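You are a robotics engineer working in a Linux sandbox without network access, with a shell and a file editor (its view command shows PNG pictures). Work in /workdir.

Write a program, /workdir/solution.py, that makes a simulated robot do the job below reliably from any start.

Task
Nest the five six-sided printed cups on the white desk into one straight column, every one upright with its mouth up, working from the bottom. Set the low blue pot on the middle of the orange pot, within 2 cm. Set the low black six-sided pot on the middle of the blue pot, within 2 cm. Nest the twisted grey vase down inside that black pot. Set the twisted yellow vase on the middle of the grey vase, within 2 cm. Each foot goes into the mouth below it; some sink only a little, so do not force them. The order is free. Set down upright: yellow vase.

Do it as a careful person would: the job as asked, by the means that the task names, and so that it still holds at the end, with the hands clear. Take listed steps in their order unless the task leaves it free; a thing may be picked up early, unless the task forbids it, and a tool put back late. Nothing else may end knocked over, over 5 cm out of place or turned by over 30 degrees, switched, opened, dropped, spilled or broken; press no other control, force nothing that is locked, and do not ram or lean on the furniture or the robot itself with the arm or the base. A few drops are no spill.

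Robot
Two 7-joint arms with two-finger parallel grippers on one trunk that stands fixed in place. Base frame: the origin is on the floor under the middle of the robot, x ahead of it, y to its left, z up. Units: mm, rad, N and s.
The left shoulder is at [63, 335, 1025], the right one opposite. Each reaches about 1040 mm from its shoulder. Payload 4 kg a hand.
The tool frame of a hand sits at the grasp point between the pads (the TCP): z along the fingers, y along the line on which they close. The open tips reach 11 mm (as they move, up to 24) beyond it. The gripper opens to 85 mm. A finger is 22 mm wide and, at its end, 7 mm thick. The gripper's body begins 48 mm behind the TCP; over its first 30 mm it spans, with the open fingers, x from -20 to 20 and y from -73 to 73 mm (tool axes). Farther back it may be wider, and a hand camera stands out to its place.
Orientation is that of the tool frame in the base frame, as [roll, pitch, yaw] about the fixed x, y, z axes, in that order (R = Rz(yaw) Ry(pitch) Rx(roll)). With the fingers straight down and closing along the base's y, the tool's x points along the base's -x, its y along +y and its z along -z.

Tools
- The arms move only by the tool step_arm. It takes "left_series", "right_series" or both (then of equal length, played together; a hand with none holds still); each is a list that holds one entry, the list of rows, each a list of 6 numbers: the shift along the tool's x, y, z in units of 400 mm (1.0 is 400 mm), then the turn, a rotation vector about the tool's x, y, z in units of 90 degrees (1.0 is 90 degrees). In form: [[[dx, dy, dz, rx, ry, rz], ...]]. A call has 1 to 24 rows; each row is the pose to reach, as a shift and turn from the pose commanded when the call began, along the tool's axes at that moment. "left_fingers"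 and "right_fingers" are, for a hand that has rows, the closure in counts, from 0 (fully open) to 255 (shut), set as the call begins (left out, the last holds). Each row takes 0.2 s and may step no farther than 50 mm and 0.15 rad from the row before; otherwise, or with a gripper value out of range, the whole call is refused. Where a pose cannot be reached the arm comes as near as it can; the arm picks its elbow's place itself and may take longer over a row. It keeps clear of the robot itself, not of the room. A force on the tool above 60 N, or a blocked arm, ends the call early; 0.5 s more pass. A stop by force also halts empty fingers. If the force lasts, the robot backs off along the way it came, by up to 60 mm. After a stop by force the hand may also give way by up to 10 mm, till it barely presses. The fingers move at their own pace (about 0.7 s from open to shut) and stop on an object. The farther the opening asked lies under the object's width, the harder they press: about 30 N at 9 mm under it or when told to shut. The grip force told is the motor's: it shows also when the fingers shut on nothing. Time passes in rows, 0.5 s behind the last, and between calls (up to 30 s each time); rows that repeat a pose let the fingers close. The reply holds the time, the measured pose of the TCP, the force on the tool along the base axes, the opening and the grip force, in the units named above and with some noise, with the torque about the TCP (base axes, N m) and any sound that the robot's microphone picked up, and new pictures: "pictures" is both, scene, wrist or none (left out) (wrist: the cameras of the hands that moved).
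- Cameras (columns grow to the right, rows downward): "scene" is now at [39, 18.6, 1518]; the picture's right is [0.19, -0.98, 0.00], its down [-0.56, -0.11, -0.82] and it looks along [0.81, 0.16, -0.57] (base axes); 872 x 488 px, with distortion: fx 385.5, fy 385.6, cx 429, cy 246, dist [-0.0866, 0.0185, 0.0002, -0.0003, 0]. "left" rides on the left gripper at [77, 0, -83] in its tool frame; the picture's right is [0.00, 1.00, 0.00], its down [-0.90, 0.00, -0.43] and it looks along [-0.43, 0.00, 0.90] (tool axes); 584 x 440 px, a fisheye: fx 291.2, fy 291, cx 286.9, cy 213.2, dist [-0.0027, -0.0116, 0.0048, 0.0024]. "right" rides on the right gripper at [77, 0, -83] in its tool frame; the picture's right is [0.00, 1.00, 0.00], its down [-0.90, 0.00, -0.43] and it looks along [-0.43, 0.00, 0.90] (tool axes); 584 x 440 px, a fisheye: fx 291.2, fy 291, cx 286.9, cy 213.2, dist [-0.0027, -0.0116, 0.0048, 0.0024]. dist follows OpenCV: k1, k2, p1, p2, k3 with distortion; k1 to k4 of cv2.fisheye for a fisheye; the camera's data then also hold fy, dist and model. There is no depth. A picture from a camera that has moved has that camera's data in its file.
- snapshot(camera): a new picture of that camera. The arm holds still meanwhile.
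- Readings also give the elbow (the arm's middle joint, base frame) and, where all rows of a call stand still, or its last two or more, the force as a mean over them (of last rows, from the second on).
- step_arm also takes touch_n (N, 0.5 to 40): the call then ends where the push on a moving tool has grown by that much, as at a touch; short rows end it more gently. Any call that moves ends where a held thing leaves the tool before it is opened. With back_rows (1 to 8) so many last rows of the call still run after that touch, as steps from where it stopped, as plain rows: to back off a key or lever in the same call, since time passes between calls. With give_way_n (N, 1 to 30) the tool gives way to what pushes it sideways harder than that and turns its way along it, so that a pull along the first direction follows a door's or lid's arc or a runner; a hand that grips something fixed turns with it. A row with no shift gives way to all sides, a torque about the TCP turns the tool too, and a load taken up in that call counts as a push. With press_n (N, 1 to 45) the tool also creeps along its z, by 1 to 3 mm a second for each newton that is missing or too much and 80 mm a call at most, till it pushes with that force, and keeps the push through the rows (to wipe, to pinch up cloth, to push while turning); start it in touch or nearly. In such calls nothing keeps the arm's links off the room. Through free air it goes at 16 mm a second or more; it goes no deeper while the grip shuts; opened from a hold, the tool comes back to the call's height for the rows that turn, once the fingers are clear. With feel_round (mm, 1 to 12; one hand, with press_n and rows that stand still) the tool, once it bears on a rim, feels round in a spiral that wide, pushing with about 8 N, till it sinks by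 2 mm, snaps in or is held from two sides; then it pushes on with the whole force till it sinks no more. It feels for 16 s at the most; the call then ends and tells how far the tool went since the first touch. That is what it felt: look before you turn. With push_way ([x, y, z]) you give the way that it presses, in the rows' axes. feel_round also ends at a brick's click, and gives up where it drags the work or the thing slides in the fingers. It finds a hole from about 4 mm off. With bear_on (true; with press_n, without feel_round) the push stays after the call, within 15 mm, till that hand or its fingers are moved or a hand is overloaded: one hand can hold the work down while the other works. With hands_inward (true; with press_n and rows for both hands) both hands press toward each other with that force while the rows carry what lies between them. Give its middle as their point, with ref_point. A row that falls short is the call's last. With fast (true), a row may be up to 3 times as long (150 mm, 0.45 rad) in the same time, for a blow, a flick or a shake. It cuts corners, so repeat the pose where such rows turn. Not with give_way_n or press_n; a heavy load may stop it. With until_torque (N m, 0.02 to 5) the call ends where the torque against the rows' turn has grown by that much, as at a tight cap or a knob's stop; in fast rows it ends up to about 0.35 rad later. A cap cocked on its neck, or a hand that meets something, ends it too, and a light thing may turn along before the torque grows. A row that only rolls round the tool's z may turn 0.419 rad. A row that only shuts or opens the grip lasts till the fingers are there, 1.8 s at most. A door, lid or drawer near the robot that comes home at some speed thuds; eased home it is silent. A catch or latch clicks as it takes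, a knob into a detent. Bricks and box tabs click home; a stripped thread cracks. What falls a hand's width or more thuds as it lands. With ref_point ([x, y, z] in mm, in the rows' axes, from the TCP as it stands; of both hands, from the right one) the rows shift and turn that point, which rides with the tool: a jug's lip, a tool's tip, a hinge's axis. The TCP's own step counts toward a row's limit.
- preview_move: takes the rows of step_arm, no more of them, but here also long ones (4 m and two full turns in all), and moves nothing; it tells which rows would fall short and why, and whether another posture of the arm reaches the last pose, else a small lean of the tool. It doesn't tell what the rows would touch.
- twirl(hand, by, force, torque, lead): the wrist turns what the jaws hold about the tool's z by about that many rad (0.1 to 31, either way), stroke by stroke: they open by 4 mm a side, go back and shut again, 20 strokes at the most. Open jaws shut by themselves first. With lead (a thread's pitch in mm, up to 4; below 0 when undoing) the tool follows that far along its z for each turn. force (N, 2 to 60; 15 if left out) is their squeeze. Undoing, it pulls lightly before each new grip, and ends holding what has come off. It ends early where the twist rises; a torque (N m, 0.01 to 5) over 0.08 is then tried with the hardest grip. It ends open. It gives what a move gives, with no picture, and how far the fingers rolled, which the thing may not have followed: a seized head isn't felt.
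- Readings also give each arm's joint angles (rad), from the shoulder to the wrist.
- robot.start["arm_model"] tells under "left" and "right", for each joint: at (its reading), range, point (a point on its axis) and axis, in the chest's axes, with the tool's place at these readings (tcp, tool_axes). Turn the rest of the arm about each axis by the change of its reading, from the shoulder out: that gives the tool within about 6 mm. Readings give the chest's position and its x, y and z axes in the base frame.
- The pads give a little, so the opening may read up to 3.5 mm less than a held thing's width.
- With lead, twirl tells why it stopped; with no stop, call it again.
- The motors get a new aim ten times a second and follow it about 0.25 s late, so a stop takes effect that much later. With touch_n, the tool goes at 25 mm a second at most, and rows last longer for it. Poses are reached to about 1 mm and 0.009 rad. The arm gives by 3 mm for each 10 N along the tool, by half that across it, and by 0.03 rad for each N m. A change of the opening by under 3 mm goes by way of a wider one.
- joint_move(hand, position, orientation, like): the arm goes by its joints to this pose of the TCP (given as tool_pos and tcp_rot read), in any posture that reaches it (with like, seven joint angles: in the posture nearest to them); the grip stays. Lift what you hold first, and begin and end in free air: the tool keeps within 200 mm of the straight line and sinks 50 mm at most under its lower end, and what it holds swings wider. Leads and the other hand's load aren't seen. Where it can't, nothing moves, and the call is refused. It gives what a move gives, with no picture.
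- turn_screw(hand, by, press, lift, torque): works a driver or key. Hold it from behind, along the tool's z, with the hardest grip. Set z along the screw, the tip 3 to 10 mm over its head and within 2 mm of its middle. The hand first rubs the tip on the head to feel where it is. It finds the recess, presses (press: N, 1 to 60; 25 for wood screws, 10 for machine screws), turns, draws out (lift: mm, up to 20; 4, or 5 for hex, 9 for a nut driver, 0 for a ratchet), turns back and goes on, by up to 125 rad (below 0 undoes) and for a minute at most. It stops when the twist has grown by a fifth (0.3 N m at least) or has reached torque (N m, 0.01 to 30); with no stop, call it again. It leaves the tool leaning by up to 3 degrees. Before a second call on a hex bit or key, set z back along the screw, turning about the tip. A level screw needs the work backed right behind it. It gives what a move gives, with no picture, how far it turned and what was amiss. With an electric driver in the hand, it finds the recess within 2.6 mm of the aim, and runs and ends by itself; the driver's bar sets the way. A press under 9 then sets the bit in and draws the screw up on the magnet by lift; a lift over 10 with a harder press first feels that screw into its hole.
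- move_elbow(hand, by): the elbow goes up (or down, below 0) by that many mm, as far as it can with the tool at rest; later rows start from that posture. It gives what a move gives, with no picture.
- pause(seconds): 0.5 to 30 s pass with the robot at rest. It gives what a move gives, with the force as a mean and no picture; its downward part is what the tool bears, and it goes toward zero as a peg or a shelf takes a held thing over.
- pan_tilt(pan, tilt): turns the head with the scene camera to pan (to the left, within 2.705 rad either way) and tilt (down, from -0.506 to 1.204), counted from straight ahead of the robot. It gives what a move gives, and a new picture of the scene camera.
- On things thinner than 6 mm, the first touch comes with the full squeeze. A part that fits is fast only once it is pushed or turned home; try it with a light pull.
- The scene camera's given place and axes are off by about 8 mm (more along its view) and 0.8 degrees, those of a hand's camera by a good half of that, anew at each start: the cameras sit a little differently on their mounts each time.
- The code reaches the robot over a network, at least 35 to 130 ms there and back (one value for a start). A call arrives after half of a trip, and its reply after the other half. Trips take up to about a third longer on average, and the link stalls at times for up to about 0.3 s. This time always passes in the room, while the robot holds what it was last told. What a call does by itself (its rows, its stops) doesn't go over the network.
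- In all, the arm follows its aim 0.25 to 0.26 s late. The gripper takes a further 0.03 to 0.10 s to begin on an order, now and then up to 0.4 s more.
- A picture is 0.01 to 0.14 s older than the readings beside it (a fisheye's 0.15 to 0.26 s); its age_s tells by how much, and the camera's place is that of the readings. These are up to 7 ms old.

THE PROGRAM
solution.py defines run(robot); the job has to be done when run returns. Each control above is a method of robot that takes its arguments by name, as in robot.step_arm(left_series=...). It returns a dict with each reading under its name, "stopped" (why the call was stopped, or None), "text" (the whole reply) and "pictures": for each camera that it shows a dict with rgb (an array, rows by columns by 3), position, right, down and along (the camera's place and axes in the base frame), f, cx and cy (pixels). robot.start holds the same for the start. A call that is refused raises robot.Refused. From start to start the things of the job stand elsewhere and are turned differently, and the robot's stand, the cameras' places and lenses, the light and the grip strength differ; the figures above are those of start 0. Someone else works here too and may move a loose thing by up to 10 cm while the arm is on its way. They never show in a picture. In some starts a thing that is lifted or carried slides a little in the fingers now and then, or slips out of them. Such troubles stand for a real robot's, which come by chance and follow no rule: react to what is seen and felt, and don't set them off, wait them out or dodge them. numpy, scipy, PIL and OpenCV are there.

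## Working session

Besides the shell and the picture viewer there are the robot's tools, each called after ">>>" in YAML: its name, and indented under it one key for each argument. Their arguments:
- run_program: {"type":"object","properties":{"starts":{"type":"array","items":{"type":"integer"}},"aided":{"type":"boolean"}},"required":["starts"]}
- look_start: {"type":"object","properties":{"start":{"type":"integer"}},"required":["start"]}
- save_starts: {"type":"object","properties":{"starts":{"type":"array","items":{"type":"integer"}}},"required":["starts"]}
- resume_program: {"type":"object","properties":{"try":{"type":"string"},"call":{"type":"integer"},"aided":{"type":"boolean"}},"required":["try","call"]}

Start 0 reads:
t: 0.0
left_tool_pos: [352.2, 132.5, 1169.8]
left_tcp_rot: [3.141, 0.0, -3.141]
left_force: [-0.3, 0.2, 0.3]
left_wrist_torque: [-0.01, 0.0, -0.03]
left_opening: 85.3
left_grip_force: 0.1
left_joint angles: [0.51, 0.099, -0.094, 1.36, 0.009, 1.684, 2.541]
left_elbow: [97.1, 316.7, 1445.2]
right_tool_pos: [434.0, -151.8, 1087.2]
right_tcp_rot: [3.142, 0.0, 3.142]
right_force: [-0.2, 0.6, -0.5]
right_wrist_torque: [0.01, 0.03, -0.02]
right_opening: 85.2
right_grip_force: 0.2
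right_joint angles: [-0.077, 0.325, -0.737, 1.422, 0.216, 1.477, 2.489]
right_elbow: [188.0, -346.4, 1424.8]
chest position: [0.0, 0.0, 1024.8]
chest axes: [[1.0, -0.0002, 0.0], [0.0002, 1.0, 0.0], [0.0, 0.0, 1.0]]
head pan, tilt: [0.194, 0.607]
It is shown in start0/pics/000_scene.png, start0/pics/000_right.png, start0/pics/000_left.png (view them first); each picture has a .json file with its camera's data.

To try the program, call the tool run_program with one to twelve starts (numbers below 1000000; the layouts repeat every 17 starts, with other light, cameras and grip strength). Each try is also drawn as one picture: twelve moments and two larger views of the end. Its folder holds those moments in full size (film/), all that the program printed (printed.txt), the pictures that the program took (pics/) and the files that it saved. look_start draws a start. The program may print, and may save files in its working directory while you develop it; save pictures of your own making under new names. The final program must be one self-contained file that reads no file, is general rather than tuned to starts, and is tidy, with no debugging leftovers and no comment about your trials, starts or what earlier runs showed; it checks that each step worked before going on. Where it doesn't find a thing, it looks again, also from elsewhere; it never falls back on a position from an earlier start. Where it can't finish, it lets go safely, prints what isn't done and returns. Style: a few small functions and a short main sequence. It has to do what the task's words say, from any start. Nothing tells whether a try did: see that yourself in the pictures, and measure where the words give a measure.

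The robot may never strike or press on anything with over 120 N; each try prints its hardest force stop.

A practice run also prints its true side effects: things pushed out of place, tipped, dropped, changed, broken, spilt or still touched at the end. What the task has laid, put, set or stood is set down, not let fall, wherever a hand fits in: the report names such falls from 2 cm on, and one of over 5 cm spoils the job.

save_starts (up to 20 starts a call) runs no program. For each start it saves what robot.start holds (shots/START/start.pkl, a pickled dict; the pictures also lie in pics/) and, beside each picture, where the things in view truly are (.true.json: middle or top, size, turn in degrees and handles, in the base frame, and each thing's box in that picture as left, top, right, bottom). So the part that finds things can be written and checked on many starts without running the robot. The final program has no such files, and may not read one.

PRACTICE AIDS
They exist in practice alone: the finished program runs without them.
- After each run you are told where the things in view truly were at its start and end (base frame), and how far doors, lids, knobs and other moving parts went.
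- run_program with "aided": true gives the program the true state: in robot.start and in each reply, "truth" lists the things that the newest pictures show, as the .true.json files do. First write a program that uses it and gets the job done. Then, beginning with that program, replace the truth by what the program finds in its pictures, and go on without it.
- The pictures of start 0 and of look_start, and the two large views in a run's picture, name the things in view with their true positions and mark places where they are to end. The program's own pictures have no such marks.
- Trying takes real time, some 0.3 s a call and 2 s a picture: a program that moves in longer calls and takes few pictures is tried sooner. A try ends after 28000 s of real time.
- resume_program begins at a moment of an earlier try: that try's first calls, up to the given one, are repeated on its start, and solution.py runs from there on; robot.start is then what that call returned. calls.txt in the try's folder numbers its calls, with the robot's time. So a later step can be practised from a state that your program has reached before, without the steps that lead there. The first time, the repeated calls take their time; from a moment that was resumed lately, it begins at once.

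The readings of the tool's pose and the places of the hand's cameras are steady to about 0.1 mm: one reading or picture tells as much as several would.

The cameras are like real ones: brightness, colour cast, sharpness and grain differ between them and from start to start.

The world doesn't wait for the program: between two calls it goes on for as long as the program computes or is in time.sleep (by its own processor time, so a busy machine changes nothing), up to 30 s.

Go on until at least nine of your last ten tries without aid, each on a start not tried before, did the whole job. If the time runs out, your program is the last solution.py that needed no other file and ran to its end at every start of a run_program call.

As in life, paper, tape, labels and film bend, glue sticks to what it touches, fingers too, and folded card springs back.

```bash
cd /workdir; ls -laR . | head -50; cat start0/pics/*.json; nproc; free -g; python3 -c "import cv2, scipy, numpy; print(cv2.__version__, scipy.__version__, numpy.__version__)"; pip list 2>/dev/null
```

```text
.:
total 16
drwxr-xr-x  4 agent agent 4096 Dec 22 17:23 .
drwxr-xr-x 22 root  root  4096 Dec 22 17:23 ..
drwxr-xr-x  2 agent agent 4096 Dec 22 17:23 pics
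drwxr-xr-x  3 agent agent 4096 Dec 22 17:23 start0

./pics:
total 8
drwxr-xr-x 2 agent agent 4096 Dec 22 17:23 .
drwxr-xr-x 4 agent agent 4096 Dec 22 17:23 ..

./start0:
total 12
drwxr-xr-x 3 agent agent 4096 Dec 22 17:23 .
drwxr-xr-x 4 agent agent 4096 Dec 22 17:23 ..
drwxr-xr-x 2 agent agent 4096 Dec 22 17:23 pics

./start0/pics:
total 1280
drwxr-xr-x 2 agent agent   4096 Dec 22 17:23 .
drwxr-xr-x 3 agent agent   4096 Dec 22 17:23 ..
-rw-r--r-- 1 agent agent    271 Jan  1  1970 000_left.json
-rw-r--r-- 1 agent agent 334493 Jan  1  1970 000_left.png
-rw-r--r-- 1 agent agent    271 Jan  1  1970 000_right.json
-rw-r--r-- 1 agent agent 335339 Jan  1  1970 000_right.png
-rw-r--r-- 1 agent agent    271 Jan  1  1970 000_scene.json
-rw-r--r-- 1 agent agent 615623 Jan  1  1970 000_scene.png
{"position": [274.8, 132.7, 1252.4], "right": [0.0012, 1.0, -0.0002], "down": [0.9024, -0.001, 0.4309], "along": [0.4309, -0.0007, -0.9024], "f": 291.2, "cx": 286.9, "cy": 213.2, "fy": 291.0, "dist": [-0.0027, -0.0116, 0.0048, 0.0024], "model": "fisheye", "age_s": 0.191}{"position": [356.3, -152.8, 1170.8], "right": [0.0012, 1.0, 0.0001], "down": [0.9023, -0.0011, 0.4311], "along": [0.4311, -0.0004, -0.9023], "f": 291.2, "cx": 286.9, "cy": 213.2, "fy": 291.0, "dist": [-0.0027, -0.0116, 0.0048, 0.0024], "model": "fisheye", "age_s": 0.22}{"position": [39.0, 18.6, 1518.0], "right": [0.1916, -0.9815, 0.0], "down": [-0.5601, -0.1093, -0.8212], "along": [0.806, 0.1573, -0.5707], "f": 385.5, "cx": 429.0, "cy": 246.0, "fy": 385.6, "dist": [-0.0866, 0.0185, 0.0002, -0.0003, 0], "model": "radial", "age_s": 0.08}2
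               total        used        free      shared  buff/cache   available
Mem:               3           0           3           0           0           3
Swap:              0           0           0
4.12.0 1.16.1 2.3.5
```

View /workdir/start0/pics/000_scene.png

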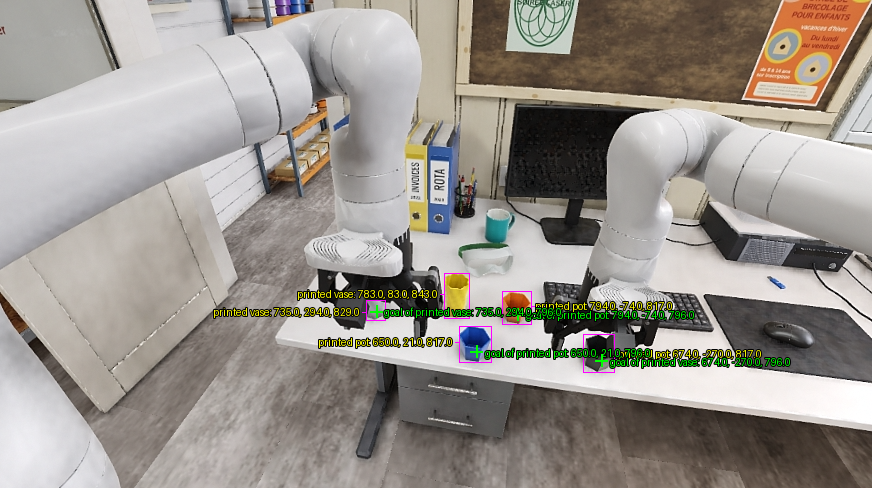

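View /workdir/start0/pics/000_right.png

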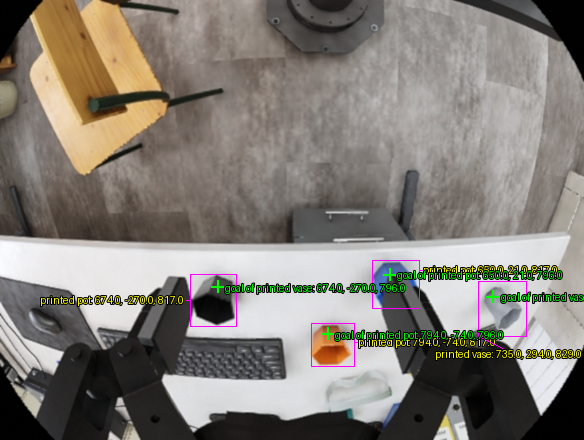

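View /workdir/start0/pics/000_left.png

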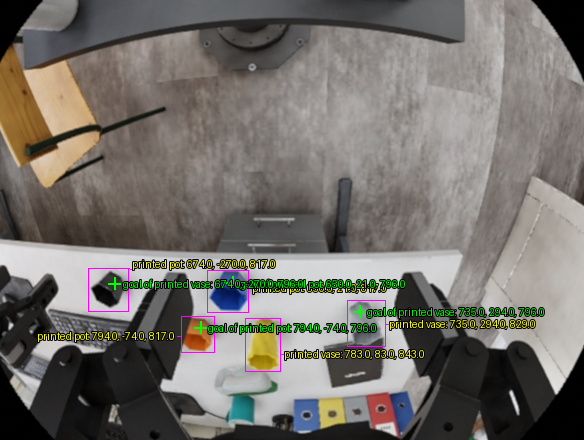

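>>> save_starts:
  starts: [0,1,2,3,4,5,6,7,8,9,10,11,12,13,14,15,16]

```text
shots/0: start.pkl, pics/000_scene.true.json, pics/000_right.true.json, pics/000_left.true.json
shots/1: start.pkl, pics/000_scene.true.json, pics/000_right.true.json, pics/000_left.true.json
shots/2: start.pkl, pics/000_scene.true.json, pics/000_right.true.json, pics/000_left.true.json
shots/3: start.pkl, pics/000_scene.true.json, pics/000_right.true.json, pics/000_left.true.json
shots/4: start.pkl, pics/000_scene.true.json, pics/000_right.true.json, pics/000_left.true.json
shots/5: start.pkl, pics/000_scene.true.json, pics/000_right.true.json, pics/000_left.true.json
shots/6: start.pkl, pics/000_scene.true.json, pics/000_right.true.json, pics/000_left.true.json
shots/7: start.pkl, pics/000_scene.true.json, pics/000_right.true.json, pics/000_left.true.json
shots/8: start.pkl, pics/000_scene.true.json, pics/000_right.true.json, pics/000_left.true.json
shots/9: start.pkl, pics/000_scene.true.json, pics/000_right.true.json, pics/000_left.true.json
shots/10: start.pkl, pics/000_scene.true.json, pics/000_right.true.json, pics/000_left.true.json
shots/11: start.pkl, pics/000_scene.true.json, pics/000_right.true.json, pics/000_left.true.json
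shots/12: start.pkl, pics/000_scene.true.json, pics/000_right.true.json, pics/000_left.true.json
shots/13: start.pkl, pics/000_scene.true.json, pics/000_right.true.json, pics/000_left.true.json
shots/14: start.pkl, pics/000_scene.true.json, pics/000_right.true.json, pics/000_left.true.json
shots/15: start.pkl, pics/000_scene.true.json, pics/000_right.true.json, pics/000_left.true.json
shots/16: start.pkl, pics/000_scene.true.json, pics/000_right.true.json, pics/000_left.true.json
```

```bash
cd /workdir; ls -R shots/0; cat shots/0/pics/*.true.json; python3 -c "
import pickle
d=pickle.load(open('shots/0/start.pkl','rb'))
for k,v in d.items():
    if k=='pictures':
        for c,p in v.items():
            print(c,{a:(b.shape if hasattr(b,'shape') else b) for a,b in p.items()})
    else: print(k,':',v)
"
```

```text
shots/0:
pics
start.pkl

shots/0/pics:
000_left.json
000_left.png
000_left.true.json
000_right.json
000_right.png
000_right.true.json
000_scene.json
000_scene.png
000_scene.true.json
{"time_s": 0.0, "things": [{"name": "printed pot", "centre": [650.0, 21.0, 817.0], "size": [76.0, 76.0, 55.0], "yaw": 30.0, "tilt": 0, "foot_top_z": [790.0, 845.0], "box": [207, 270, 248, 312]}, {"name": "printed pot", "centre": [794.0, -74.0, 817.0], "size": [76.0, 76.0, 55.0], "yaw": -33.0, "tilt": 0, "foot_top_z": [790.0, 845.0], "box": [181, 316, 214, 352]}, {"name": "printed pot", "centre": [674.0, -270.0, 817.0], "size": [76.0, 76.0, 55.0], "yaw": 1.0, "tilt": 0, "foot_top_z": [790.0, 845.0], "box": [88, 268, 128, 311]}, {"name": "printed vase", "centre": [735.0, 294.0, 829.0], "size": [64.0, 64.0, 78.0], "yaw": 18.0, "tilt": 0, "foot_top_z": [790.0, 868.0], "box": [347, 300, 385, 346]}, {"name": "printed vase", "centre": [783.0, 83.0, 843.0], "size": [64.0, 64.0, 106.0], "yaw":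 21.0, "tilt": 0, "foot_top_z": [790.0, 896.0], "box": [245, 318, 280, 371]}]}{"time_s": 0.0, "things": [{"name": "printed pot", "centre": [650.0, 21.0, 817.0], "size": [76.0, 76.0, 55.0], "yaw": 30.0, "tilt": 0, "foot_top_z": [790.0, 845.0], "box": [372, 260, 419, 308]}, {"name": "printed pot", "centre": [794.0, -74.0, 817.0], "size": [76.0, 76.0, 55.0], "yaw": -33.0, "tilt": 0, "foot_top_z": [790.0, 845.0], "box": [311, 323, 354, 366]}, {"name": "printed pot", "centre": [674.0, -270.0, 817.0], "size": [76.0, 76.0, 55.0], "yaw": 1.0, "tilt": 0, "foot_top_z": [790.0, 845.0], "box": [190, 274, 236, 326]}, {"name": "printed vase", "centre": [735.0, 294.0, 829.0], "size": [64.0, 64.0, 78.0], "yaw": 18.0, "tilt": 0, "foot_top_z": [790.0, 868.0], "box": [478, 281, 526, 336]}, {"name": "printed vase", "centre": [783.0, 83.0, 843.0], "size": [64.0, 64.0, 106.0], "yaw": 21.0, "tilt": 0, "foot_top_z": [790.0, 896.0]}]}{"time_s": 0.0, "things": [{"name": "printed pot", "centre": [650.0, 21.0, 817.0], "size": [76.0, 76.0, 55.0], "yaw": 30.0, "tilt": 0, "foot_top_z": [790.0, 845.0], "box": [459, 326, 491, 362]}, {"name": "printed pot", "centre": [794.0, -74.0, 817.0], "size": [76.0, 76.0, 55.0], "yaw": -33.0, "tilt": 0, "foot_top_z": [790.0, 845.0], "box": [502, 291, 531, 324]}, {"name": "printed pot", "centre": [674.0, -270.0, 817.0], "size": [76.0, 76.0, 55.0], "yaw": 1.0, "tilt": 0, "foot_top_z": [790.0, 845.0], "box": [583, 334, 614, 372]}, {"name": "printed vase", "centre": [735.0, 294.0, 829.0], "size": [64.0, 64.0, 78.0], "yaw": 18.0, "tilt": 0, "foot_top_z": [790.0, 868.0], "box": [366, 300, 385, 320]}, {"name": "printed vase", "centre": [783.0, 83.0, 843.0], "size": [64.0, 64.0, 106.0], "yaw": 21.0, "tilt": 0, "foot_top_z": [790.0, 896.0], "box": [444, 273, 469, 318]}]}stopped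 : None
text : t: 0.0
left_tool_pos: [352.2, 132.5, 1169.8]
left_tcp_rot: [3.141, 0.0, -3.141]
left_force: [-0.3, 0.2, 0.3]
left_wrist_torque: [-0.01, 0.0, -0.03]
left_opening: 85.3
left_grip_force: 0.1
left_joint angles: [0.51, 0.099, -0.094, 1.36, 0.009, 1.684, 2.541]
left_elbow: [97.1, 316.7, 1445.2]
right_tool_pos: [434.0, -151.8, 1087.2]
right_tcp_rot: [3.142, 0.0, 3.142]
right_force: [-0.2, 0.6, -0.5]
right_wrist_torque: [0.01, 0.03, -0.02]
right_opening: 85.2
right_grip_force: 0.2
right_joint angles: [-0.077, 0.325, -0.737, 1.422, 0.216, 1.477, 2.489]
right_elbow: [188.0, -346.4, 1424.8]
chest position: [0.0, 0.0, 1024.8]
chest axes: [[1.0, -0.0002, 0.0], [0.0002, 1.0, 0.0], [0.0, 0.0, 1.0]]
head pan, tilt: [0.194, 0.607]
t : 0.0
left_tool_pos : [352.2, 132.5, 1169.8]
left_tcp_rot : [3.141, 0.0, -3.141]
left_force : [-0.3, 0.2, 0.3]
left_wrist_torque : [-0.01, 0.0, -0.03]
left_opening : 85.3
left_grip_force : 0.1
left_joint angles : [0.51, 0.099, -0.094, 1.36, 0.009, 1.684, 2.541]
left_elbow : [97.1, 316.7, 1445.2]
right_tool_pos : [434.0, -151.8, 1087.2]
right_tcp_rot : [3.142, 0.0, 3.142]
right_force : [-0.2, 0.6, -0.5]
right_wrist_torque : [0.01, 0.03, -0.02]
right_opening : 85.2
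right_grip_force : 0.2
right_joint angles : [-0.077, 0.325, -0.737, 1.422, 0.216, 1.477, 2.489]
right_elbow : [188.0, -346.4, 1424.8]
chest position : [0.0, 0.0, 1024.8]
chest axes : [[1.0, -0.0002, 0.0], [0.0002, 1.0, 0.0], [0.0, 0.0, 1.0]]
head pan, tilt : [0.194, 0.607]
scene {'position': (3,), 'right': (3,), 'down': (3,), 'along': (3,), 'f': 385.5, 'cx': 429.0, 'cy': 246.0, 'fy': 385.6, 'dist': (5,), 'model': 'radial', 'age_s': 0.08, 'rgb': (488, 872, 3)}
right {'position': (3,), 'right': (3,), 'down': (3,), 'along': (3,), 'f': 291.2, 'cx': 286.9, 'cy': 213.2, 'fy': 291.0, 'dist': (4,), 'model': 'fisheye', 'age_s': 0.22, 'rgb': (440, 584, 3)}
left {'position': (3,), 'right': (3,), 'down': (3,), 'along': (3,), 'f': 291.2, 'cx': 286.9, 'cy': 213.2, 'fy': 291.0, 'dist': (4,), 'model': 'fisheye', 'age_s': 0.191, 'rgb': (440, 584, 3)}
arm_model : {'left': {'at': [0.50911, 0.09879, -0.09372, 1.35909, 0.00925, 1.68424, 2.5405], 'range': [[-3.05433, 3.05433], [-2.19911, 2.19911], [-3.05433, 3.05433], [0.03491, 2.53073], [-3.05433, 3.05433], [-2.04204, 2.04204], [-3.05433, 3.05433]], 'point': [[60.0, 330.0, -128.4], [62.6, 334.7, 0.0], [83.8, 330.2, 209.4], [98.3, 314.8, 418.8], [265.5, 192.4, 442.4], [352.2, 132.7, 454.4], [352.1, 132.6, 286.9]], 'axis': [[0.0, 0.0, -1.0], [0.4873, 0.8732, 0.0], [0.0861, -0.048, 0.9951], [0.5665, 0.824, -0.0092], [0.8193, -0.5621, 0.1131], [0.5657, 0.8246, 0.0], [-0.0001, 0.0, -1.0]], 'slides': [False, False, False, False, False, False, False], 'tcp': [352.1, 132.6, 144.9], 'tool_axes': [[-1.0, 0.0001, 0.0001], [0.0001, 1.0, 0.0], [-0.0001, 0.0, -1.0]]}, 'right': {'at': [-0.07749, 0.32498, -0.73635, 1.42262, 0.21712, 1.47637, 2.48849], 'range': [[-3.05433, 3.05433], [-2.19911, 2.19911], [-3.05433, 3.05433], [0.03491, 2.53073], [-3.05433, 3.05433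], [-2.04204, 2.04204], [-3.05433, 3.05433]], 'point': [[60.0, -330.0, -128.4], [59.6, -335.4, 0.0], [126.1, -346.9, 199.4], [189.3, -347.1, 400.1], [350.5, -216.0, 381.9], [434.1, -151.8, 371.9], [434.1, -151.6, 204.5]], 'axis': [[0.0, 0.0, 1.0], [0.0774, 0.997, 0.0], [-0.3183, 0.0247, -0.9477], [-0.5772, 0.788, 0.2144], [-0.7908, -0.6048, 0.094], [-0.6075, 0.7943, 0.0], [-0.0001, -0.0001, 1.0]], 'slides': [False, False, False, False, False, False, False], 'tcp': [434.1, -151.6, 62.4], 'tool_axes': [[-1.0, 0.0002, -0.0001], [0.0002, 1.0, 0.0001], [0.0001, 0.0001, -1.0]]}}
```

```bash
cd /workdir; python3 -c "
import pickle,json,glob
for s in range(17):
    d=pickle.load(open(f'shots/{s}/start.pkl','rb'))
    T={}
    for c in ['scene','left','right']:
        for t in json.load(open(f'shots/{s}/pics/000_{c}.true.json'))['things']:
            T[tuple(t['centre'])]=t
    print(s,d['left_tool_pos'],d['right_tool_pos'],d['head pan, tilt'],d['chest position'], d['left_tcp_rot'], d['right_tcp_rot'])
    for k,t in T.items(): print('    ',t['name'],t['centre'],t['size'],t['yaw'],t['tilt'],t['foot_top_z'])
"
python3 -c "
from PIL import Image
for k in range(3):
    W=Image.new('RGB',(872*2,488*3))
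    for i in range(6):
        s=k*6+i
        if s>16: break
        W.paste(Image.open(f'/workdir/shots/{s}/pics/000_scene.png'),((i%2)*872,(i//2)*488))
    W.save(f'/workdir/pics/m{k}.png')
"
```

```text
0 [352.2, 132.5, 1169.8] [434.0, -151.8, 1087.2] [0.194, 0.607] [0.0, 0.0, 1024.8] [3.141, 0.0, -3.141] [3.142, 0.0, 3.142]
     printed pot [650.0, 21.0, 817.0] [76.0, 76.0, 55.0] 30.0 0 [790.0, 845.0]
     printed pot [794.0, -74.0, 817.0] [76.0, 76.0, 55.0] -33.0 0 [790.0, 845.0]
     printed pot [674.0, -270.0, 817.0] [76.0, 76.0, 55.0] 1.0 0 [790.0, 845.0]
     printed vase [735.0, 294.0, 829.0] [64.0, 64.0, 78.0] 18.0 0 [790.0, 868.0]
     printed vase [783.0, 83.0, 843.0] [64.0, 64.0, 106.0] 21.0 0 [790.0, 896.0]
1 [361.3, 104.8, 1172.3] [398.0, -230.4, 1143.7] [-0.29, 0.7] [-0.0, 0.1, 1024.8] [-3.141, 0.0, 3.142] [3.141, 0.002, 3.142]
     printed pot [850.0, 9.0, 817.0] [76.0, 76.0, 55.0] -86.0 0 [790.0, 845.0]
     printed pot [741.0, -180.0, 817.0] [76.0, 76.0, 55.0] -51.0 0 [790.0, 845.0]
     printed pot [711.0, -331.0, 817.0] [76.0, 76.0, 55.0] 61.0 0 [790.0, 845.0]
     printed vase [728.0, 275.0, 829.0] [64.0, 64.0, 78.0] 46.0 0 [790.0, 868.0]
     printed vase [872.0, -84.0, 843.0] [64.0, 64.0, 106.0] -2.0 0 [790.0, 896.0]
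2 [427.3, 169.3, 1144.9] [346.6, -146.5, 1166.7] [0.173, 0.688] [0.0, -0.0, 1024.7] [-3.14, 0.002, 3.14] [-3.141, 0.0, 3.14]
     printed pot [787.0, -26.0, 817.0] [76.0, 76.0, 55.0] -98.0 0 [790.0, 845.0]
     printed pot [650.0, -60.0, 817.0] [76.0, 76.0, 55.0] -121.0 0 [790.0, 845.0]
     printed pot [704.0, -319.0, 817.0] [76.0, 76.0, 55.0] -88.0 0 [790.0, 845.0]
     printed vase [660.0, 228.0, 829.0] [64.0, 64.0, 78.0] 19.0 0 [790.0, 868.0]
     printed vase [852.0, 85.0, 843.0] [64.0, 64.0, 106.0] 16.0 0 [790.0, 896.0]
3 [411.6, 204.4, 1165.0] [351.5, -134.0, 1162.4] [-0.052, 0.794] [0.1, 0.0, 1024.9] [3.141, 0.0, 3.141] [-3.14, 0.0, -3.141]
     printed pot [599.0, 346.0, 817.0] [76.0, 76.0, 55.0] -62.0 0 [790.0, 845.0]
     printed pot [586.0, 5.0, 817.0] [76.0, 76.0, 55.0] 20.0 0 [790.0, 845.0]
     printed pot [682.0, -278.0, 817.0] [76.0, 76.0, 55.0] 144.0 0 [790.0, 845.0]
     printed vase [616.0, 213.0, 829.0] [64.0, 64.0, 78.0] 32.0 0 [790.0, 868.0]
     printed vase [714.0, 59.0, 843.0] [64.0, 64.0, 106.0] -102.0 0 [790.0, 896.0]
4 [429.3, 165.0, 1127.5] [334.1, -173.2, 1181.7] [-0.127, 0.787] [0.1, -0.2, 1024.9] [3.141, 0.0, 3.141] [3.142, 0.0, 3.142]
     printed pot [715.0, -10.0, 817.0] [76.0, 76.0, 55.0] 169.0 0 [790.0, 845.0]
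     printed pot [703.0, -113.0, 817.0] [76.0, 76.0, 55.0] 80.0 0 [790.0, 845.0]
     printed pot [698.0, -285.0, 817.0] [76.0, 76.0, 55.0] 35.0 0 [790.0, 845.0]
     printed vase [683.0, 328.0, 829.0] [64.0, 64.0, 78.0] -69.0 0 [790.0, 868.0]
     printed vase [864.0, -103.0, 843.0] [64.0, 64.0, 106.0] 80.0 0 [790.0, 896.0]
5 [391.0, 242.0, 1151.6] [424.8, -176.2, 1088.8] [-0.204, 0.749] [-0.0, -0.2, 1024.8] [3.141, 0.0, 3.142] [-3.141, 0.0, 3.141]
     printed pot [670.0, 228.0, 817.0] [76.0, 76.0, 55.0] 41.0 0 [790.0, 845.0]
     printed pot [648.0, 5.0, 817.0] [76.0, 76.0, 55.0] 154.0 0 [790.0, 845.0]
     printed pot [652.0, -413.0, 817.0] [76.0, 76.0, 55.0] -147.0 0 [790.0, 845.0]
     printed vase [674.0, 398.0, 829.0] [64.0, 64.0, 78.0] 103.0 0 [790.0, 868.0]
     printed vase [834.0, -4.0, 843.0] [64.0, 64.0, 106.0] 50.0 0 [790.0, 896.0]
6 [402.6, 221.7, 1148.4] [353.5, -129.0, 1155.7] [0.03, 0.593] [0.2, -0.1, 1024.8] [-3.141, 0.0, -3.141] [3.141, 0.0, 3.141]
     printed pot [701.0, 135.0, 817.0] [76.0, 76.0, 55.0] 79.0 0 [790.0, 845.0]
     printed pot [890.0, -13.0, 817.0] [76.0, 76.0, 55.0] -77.0 0 [790.0, 845.0]
     printed pot [714.0, -262.0, 817.0] [76.0, 76.0, 55.0] -140.0 0 [790.0, 845.0]
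     printed vase [783.0, 277.0, 829.0] [64.0, 64.0, 78.0] 35.0 0 [790.0, 868.0]
     printed vase [846.0, 105.0, 843.0] [64.0, 64.0, 106.0] 52.0 0 [790.0, 896.0]
7 [434.0, 151.5, 1113.7] [360.3, -107.8, 1163.1] [-0.103, 0.691] [-0.0, 0.0, 1024.7] [3.141, 0.0, 3.141] [-3.141, 0.0, 3.141]
     printed pot [644.0, 29.0, 817.0] [76.0, 76.0, 55.0] 12.0 0 [790.0, 845.0]
     printed pot [818.0, -24.0, 817.0] [76.0, 76.0, 55.0] 45.0 0 [790.0, 845.0]
     printed pot [648.0, -313.0, 817.0] [76.0, 76.0, 55.0] 176.0 0 [790.0, 845.0]
     printed vase [746.0, 298.0, 829.0] [64.0, 64.0, 78.0] -176.0 0 [790.0, 868.0]
     printed vase [776.0, 152.0, 843.0] [64.0, 64.0, 106.0] 10.0 0 [790.0, 896.0]
8 [446.9, 108.3, 1086.0] [406.6, -214.4, 1170.2] [-0.347, 0.838] [0.0, -0.0, 1024.7] [-3.142, 0.0, -3.142] [3.141, 0.0, 3.141]
     printed pot [798.0, -82.0, 817.0] [76.0, 76.0, 55.0] -33.0 0 [790.0, 845.0]
     printed pot [661.0, -198.0, 817.0] [76.0, 76.0, 55.0] -83.0 0 [790.0, 845.0]
     printed pot [633.0, -319.0, 817.0] [76.0, 76.0, 55.0] -94.0 0 [790.0, 845.0]
     printed vase [774.0, 246.0, 829.0] [64.0, 64.0, 78.0] 65.0 0 [790.0, 868.0]
     printed vase [848.0, 130.0, 843.0] [64.0, 64.0, 106.0] -179.0 0 [790.0, 896.0]
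9 [368.3, 76.7, 1156.3] [383.7, -254.1, 1125.3] [0.005, 0.738] [-0.1, -0.1, 1025.0] [3.141, 0.0, 3.141] [-3.141, 0.002, 3.14]
     printed pot [695.0, 5.0, 817.0] [76.0, 76.0, 55.0] 120.0 0 [790.0, 845.0]
     printed pot [847.0, -125.0, 817.0] [76.0, 76.0, 55.0] -18.0 0 [790.0, 845.0]
     printed pot [742.0, -549.0, 817.0] [76.0, 76.0, 55.0] -160.0 0 [790.0, 845.0]
     printed vase [751.0, 123.0, 829.0] [64.0, 64.0, 78.0] -16.0 0 [790.0, 868.0]
     printed vase [853.0, -4.0, 843.0] [64.0, 64.0, 106.0] -144.0 0 [790.0, 896.0]
10 [433.4, 152.9, 1134.3] [404.0, -220.0, 1131.8] [0.11, 0.738] [-0.0, 0.1, 1025.0] [3.141, 0.0, -3.141] [3.14, 0.002, -3.141]
     printed pot [697.0, 41.0, 817.0] [76.0, 76.0, 55.0] 151.0 0 [790.0, 845.0]
     printed pot [712.0, -138.0, 817.0] [76.0, 76.0, 55.0] 38.0 0 [790.0, 845.0]
     printed pot [754.0, -337.0, 817.0] [76.0, 76.0, 55.0] 10.0 0 [790.0, 845.0]
     printed vase [807.0, 185.0, 829.0] [64.0, 64.0, 78.0] 81.0 0 [790.0, 868.0]
     printed vase [879.0, -68.0, 843.0] [64.0, 64.0, 106.0] 121.0 0 [790.0, 896.0]
11 [379.2, 260.6, 1189.9] [357.3, -117.7, 1184.7] [0.258, 0.955] [0.1, -0.0, 1024.6] [3.142, 0.002, 3.142] [3.141, 0.0, 3.141]
     printed pot [643.0, 62.0, 817.0] [76.0, 76.0, 55.0] -159.0 0 [790.0, 845.0]
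     printed pot [759.0, -72.0, 817.0] [76.0, 76.0, 55.0] -26.0 0 [790.0, 845.0]
     printed pot [642.0, -180.0, 817.0] [76.0, 76.0, 55.0] -38.0 0 [790.0, 845.0]
     printed vase [671.0, 349.0, 829.0] [64.0, 64.0, 78.0] -40.0 0 [790.0, 868.0]
     printed vase [688.0, 227.0, 843.0] [64.0, 64.0, 106.0] -76.0 0 [790.0, 896.0]
12 [349.1, 140.2, 1156.2] [426.0, -173.1, 1108.7] [-0.272, 1.005] [-0.1, 0.2, 1024.9] [-3.14, 0.002, 3.141] [3.141, 0.0, -3.142]
     printed pot [794.0, -6.0, 817.0] [76.0, 76.0, 55.0] -170.0 0 [790.0, 845.0]
     printed pot [668.0, -163.0, 817.0] [76.0, 76.0, 55.0] -176.0 0 [790.0, 845.0]
     printed pot [686.0, -459.0, 817.0] [76.0, 76.0, 55.0] 46.0 0 [790.0, 845.0]
     printed vase [735.0, 376.0, 829.0] [64.0, 64.0, 78.0] -73.0 0 [790.0, 868.0]
     printed vase [830.0, 156.0, 843.0] [64.0, 64.0, 106.0] -118.0 0 [790.0, 896.0]
13 [418.9, 189.5, 1083.8] [436.7, -143.3, 1131.7] [-0.236, 0.702] [-0.0, 0.1, 1024.9] [3.141, 0.0, -3.142] [3.141, 0.0, 3.142]
     printed pot [661.0, 123.0, 817.0] [76.0, 76.0, 55.0] 173.0 0 [790.0, 845.0]
     printed pot [592.0, -66.0, 817.0] [76.0, 76.0, 55.0] 113.0 0 [790.0, 845.0]
     printed pot [660.0, -343.0, 817.0] [76.0, 76.0, 55.0] -98.0 0 [790.0, 845.0]
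     printed vase [680.0, 286.0, 829.0] [64.0, 64.0, 78.0] -7.0 0 [790.0, 868.0]
     printed vase [789.0, 112.0, 843.0] [64.0, 64.0, 106.0] 145.0 0 [790.0, 896.0]
14 [414.7, 198.9, 1134.8] [420.2, -187.2, 1123.5] [-0.096, 0.747] [0.1, -0.0, 1024.8] [-3.142, 0.0, -3.141] [-3.142, 0.0, 3.142]
     printed pot [874.0, 134.0, 817.0] [76.0, 76.0, 55.0] 30.0 0 [790.0, 845.0]
     printed pot [701.0, 104.0, 817.0] [76.0, 76.0, 55.0] 166.0 0 [790.0, 845.0]
     printed pot [703.0, -398.0, 817.0] [76.0, 76.0, 55.0] 125.0 0 [790.0, 845.0]
     printed vase [743.0, 269.0, 829.0] [64.0, 64.0, 78.0] 139.0 0 [790.0, 868.0]
     printed vase [888.0, 1.0, 843.0] [64.0, 64.0, 106.0] 19.0 0 [790.0, 896.0]
15 [411.1, 206.0, 1127.0] [410.9, -206.3, 1100.0] [-0.014, 0.887] [-0.0, -0.1, 1025.0] [-3.142, 0.0, -3.141] [-3.141, 0.0, -3.141]
     printed pot [770.0, -31.0, 817.0] [76.0, 76.0, 55.0] -3.0 0 [790.0, 845.0]
     printed pot [627.0, -90.0, 817.0] [76.0, 76.0, 55.0] -68.0 0 [790.0, 845.0]
     printed pot [625.0, -257.0, 817.0] [76.0, 76.0, 55.0] -172.0 0 [790.0, 845.0]
     printed vase [670.0, 263.0, 829.0] [64.0, 64.0, 78.0] -72.0 0 [790.0, 868.0]
     printed vase [710.0, 113.0, 843.0] [64.0, 64.0, 106.0] 134.0 0 [790.0, 896.0]
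16 [347.5, 144.3, 1171.8] [439.1, -136.6, 1140.7] [-0.148, 0.894] [0.0, 0.0, 1024.8] [3.141, 0.0, 3.141] [3.142, 0.0, -3.142]
     printed pot [661.0, 36.0, 817.0] [76.0, 76.0, 55.0] 130.0 0 [790.0, 845.0]
     printed pot [783.0, -55.0, 817.0] [76.0, 76.0, 55.0] -152.0 0 [790.0, 845.0]
     printed pot [745.0, -264.0, 817.0] [76.0, 76.0, 55.0] -92.0 0 [790.0, 845.0]
     printed vase [768.0, 271.0, 829.0] [64.0, 64.0, 78.0] -99.0 0 [790.0, 868.0]
     printed vase [815.0, 59.0, 843.0] [64.0, 64.0, 106.0] -168.0 0 [790.0, 896.0]
```

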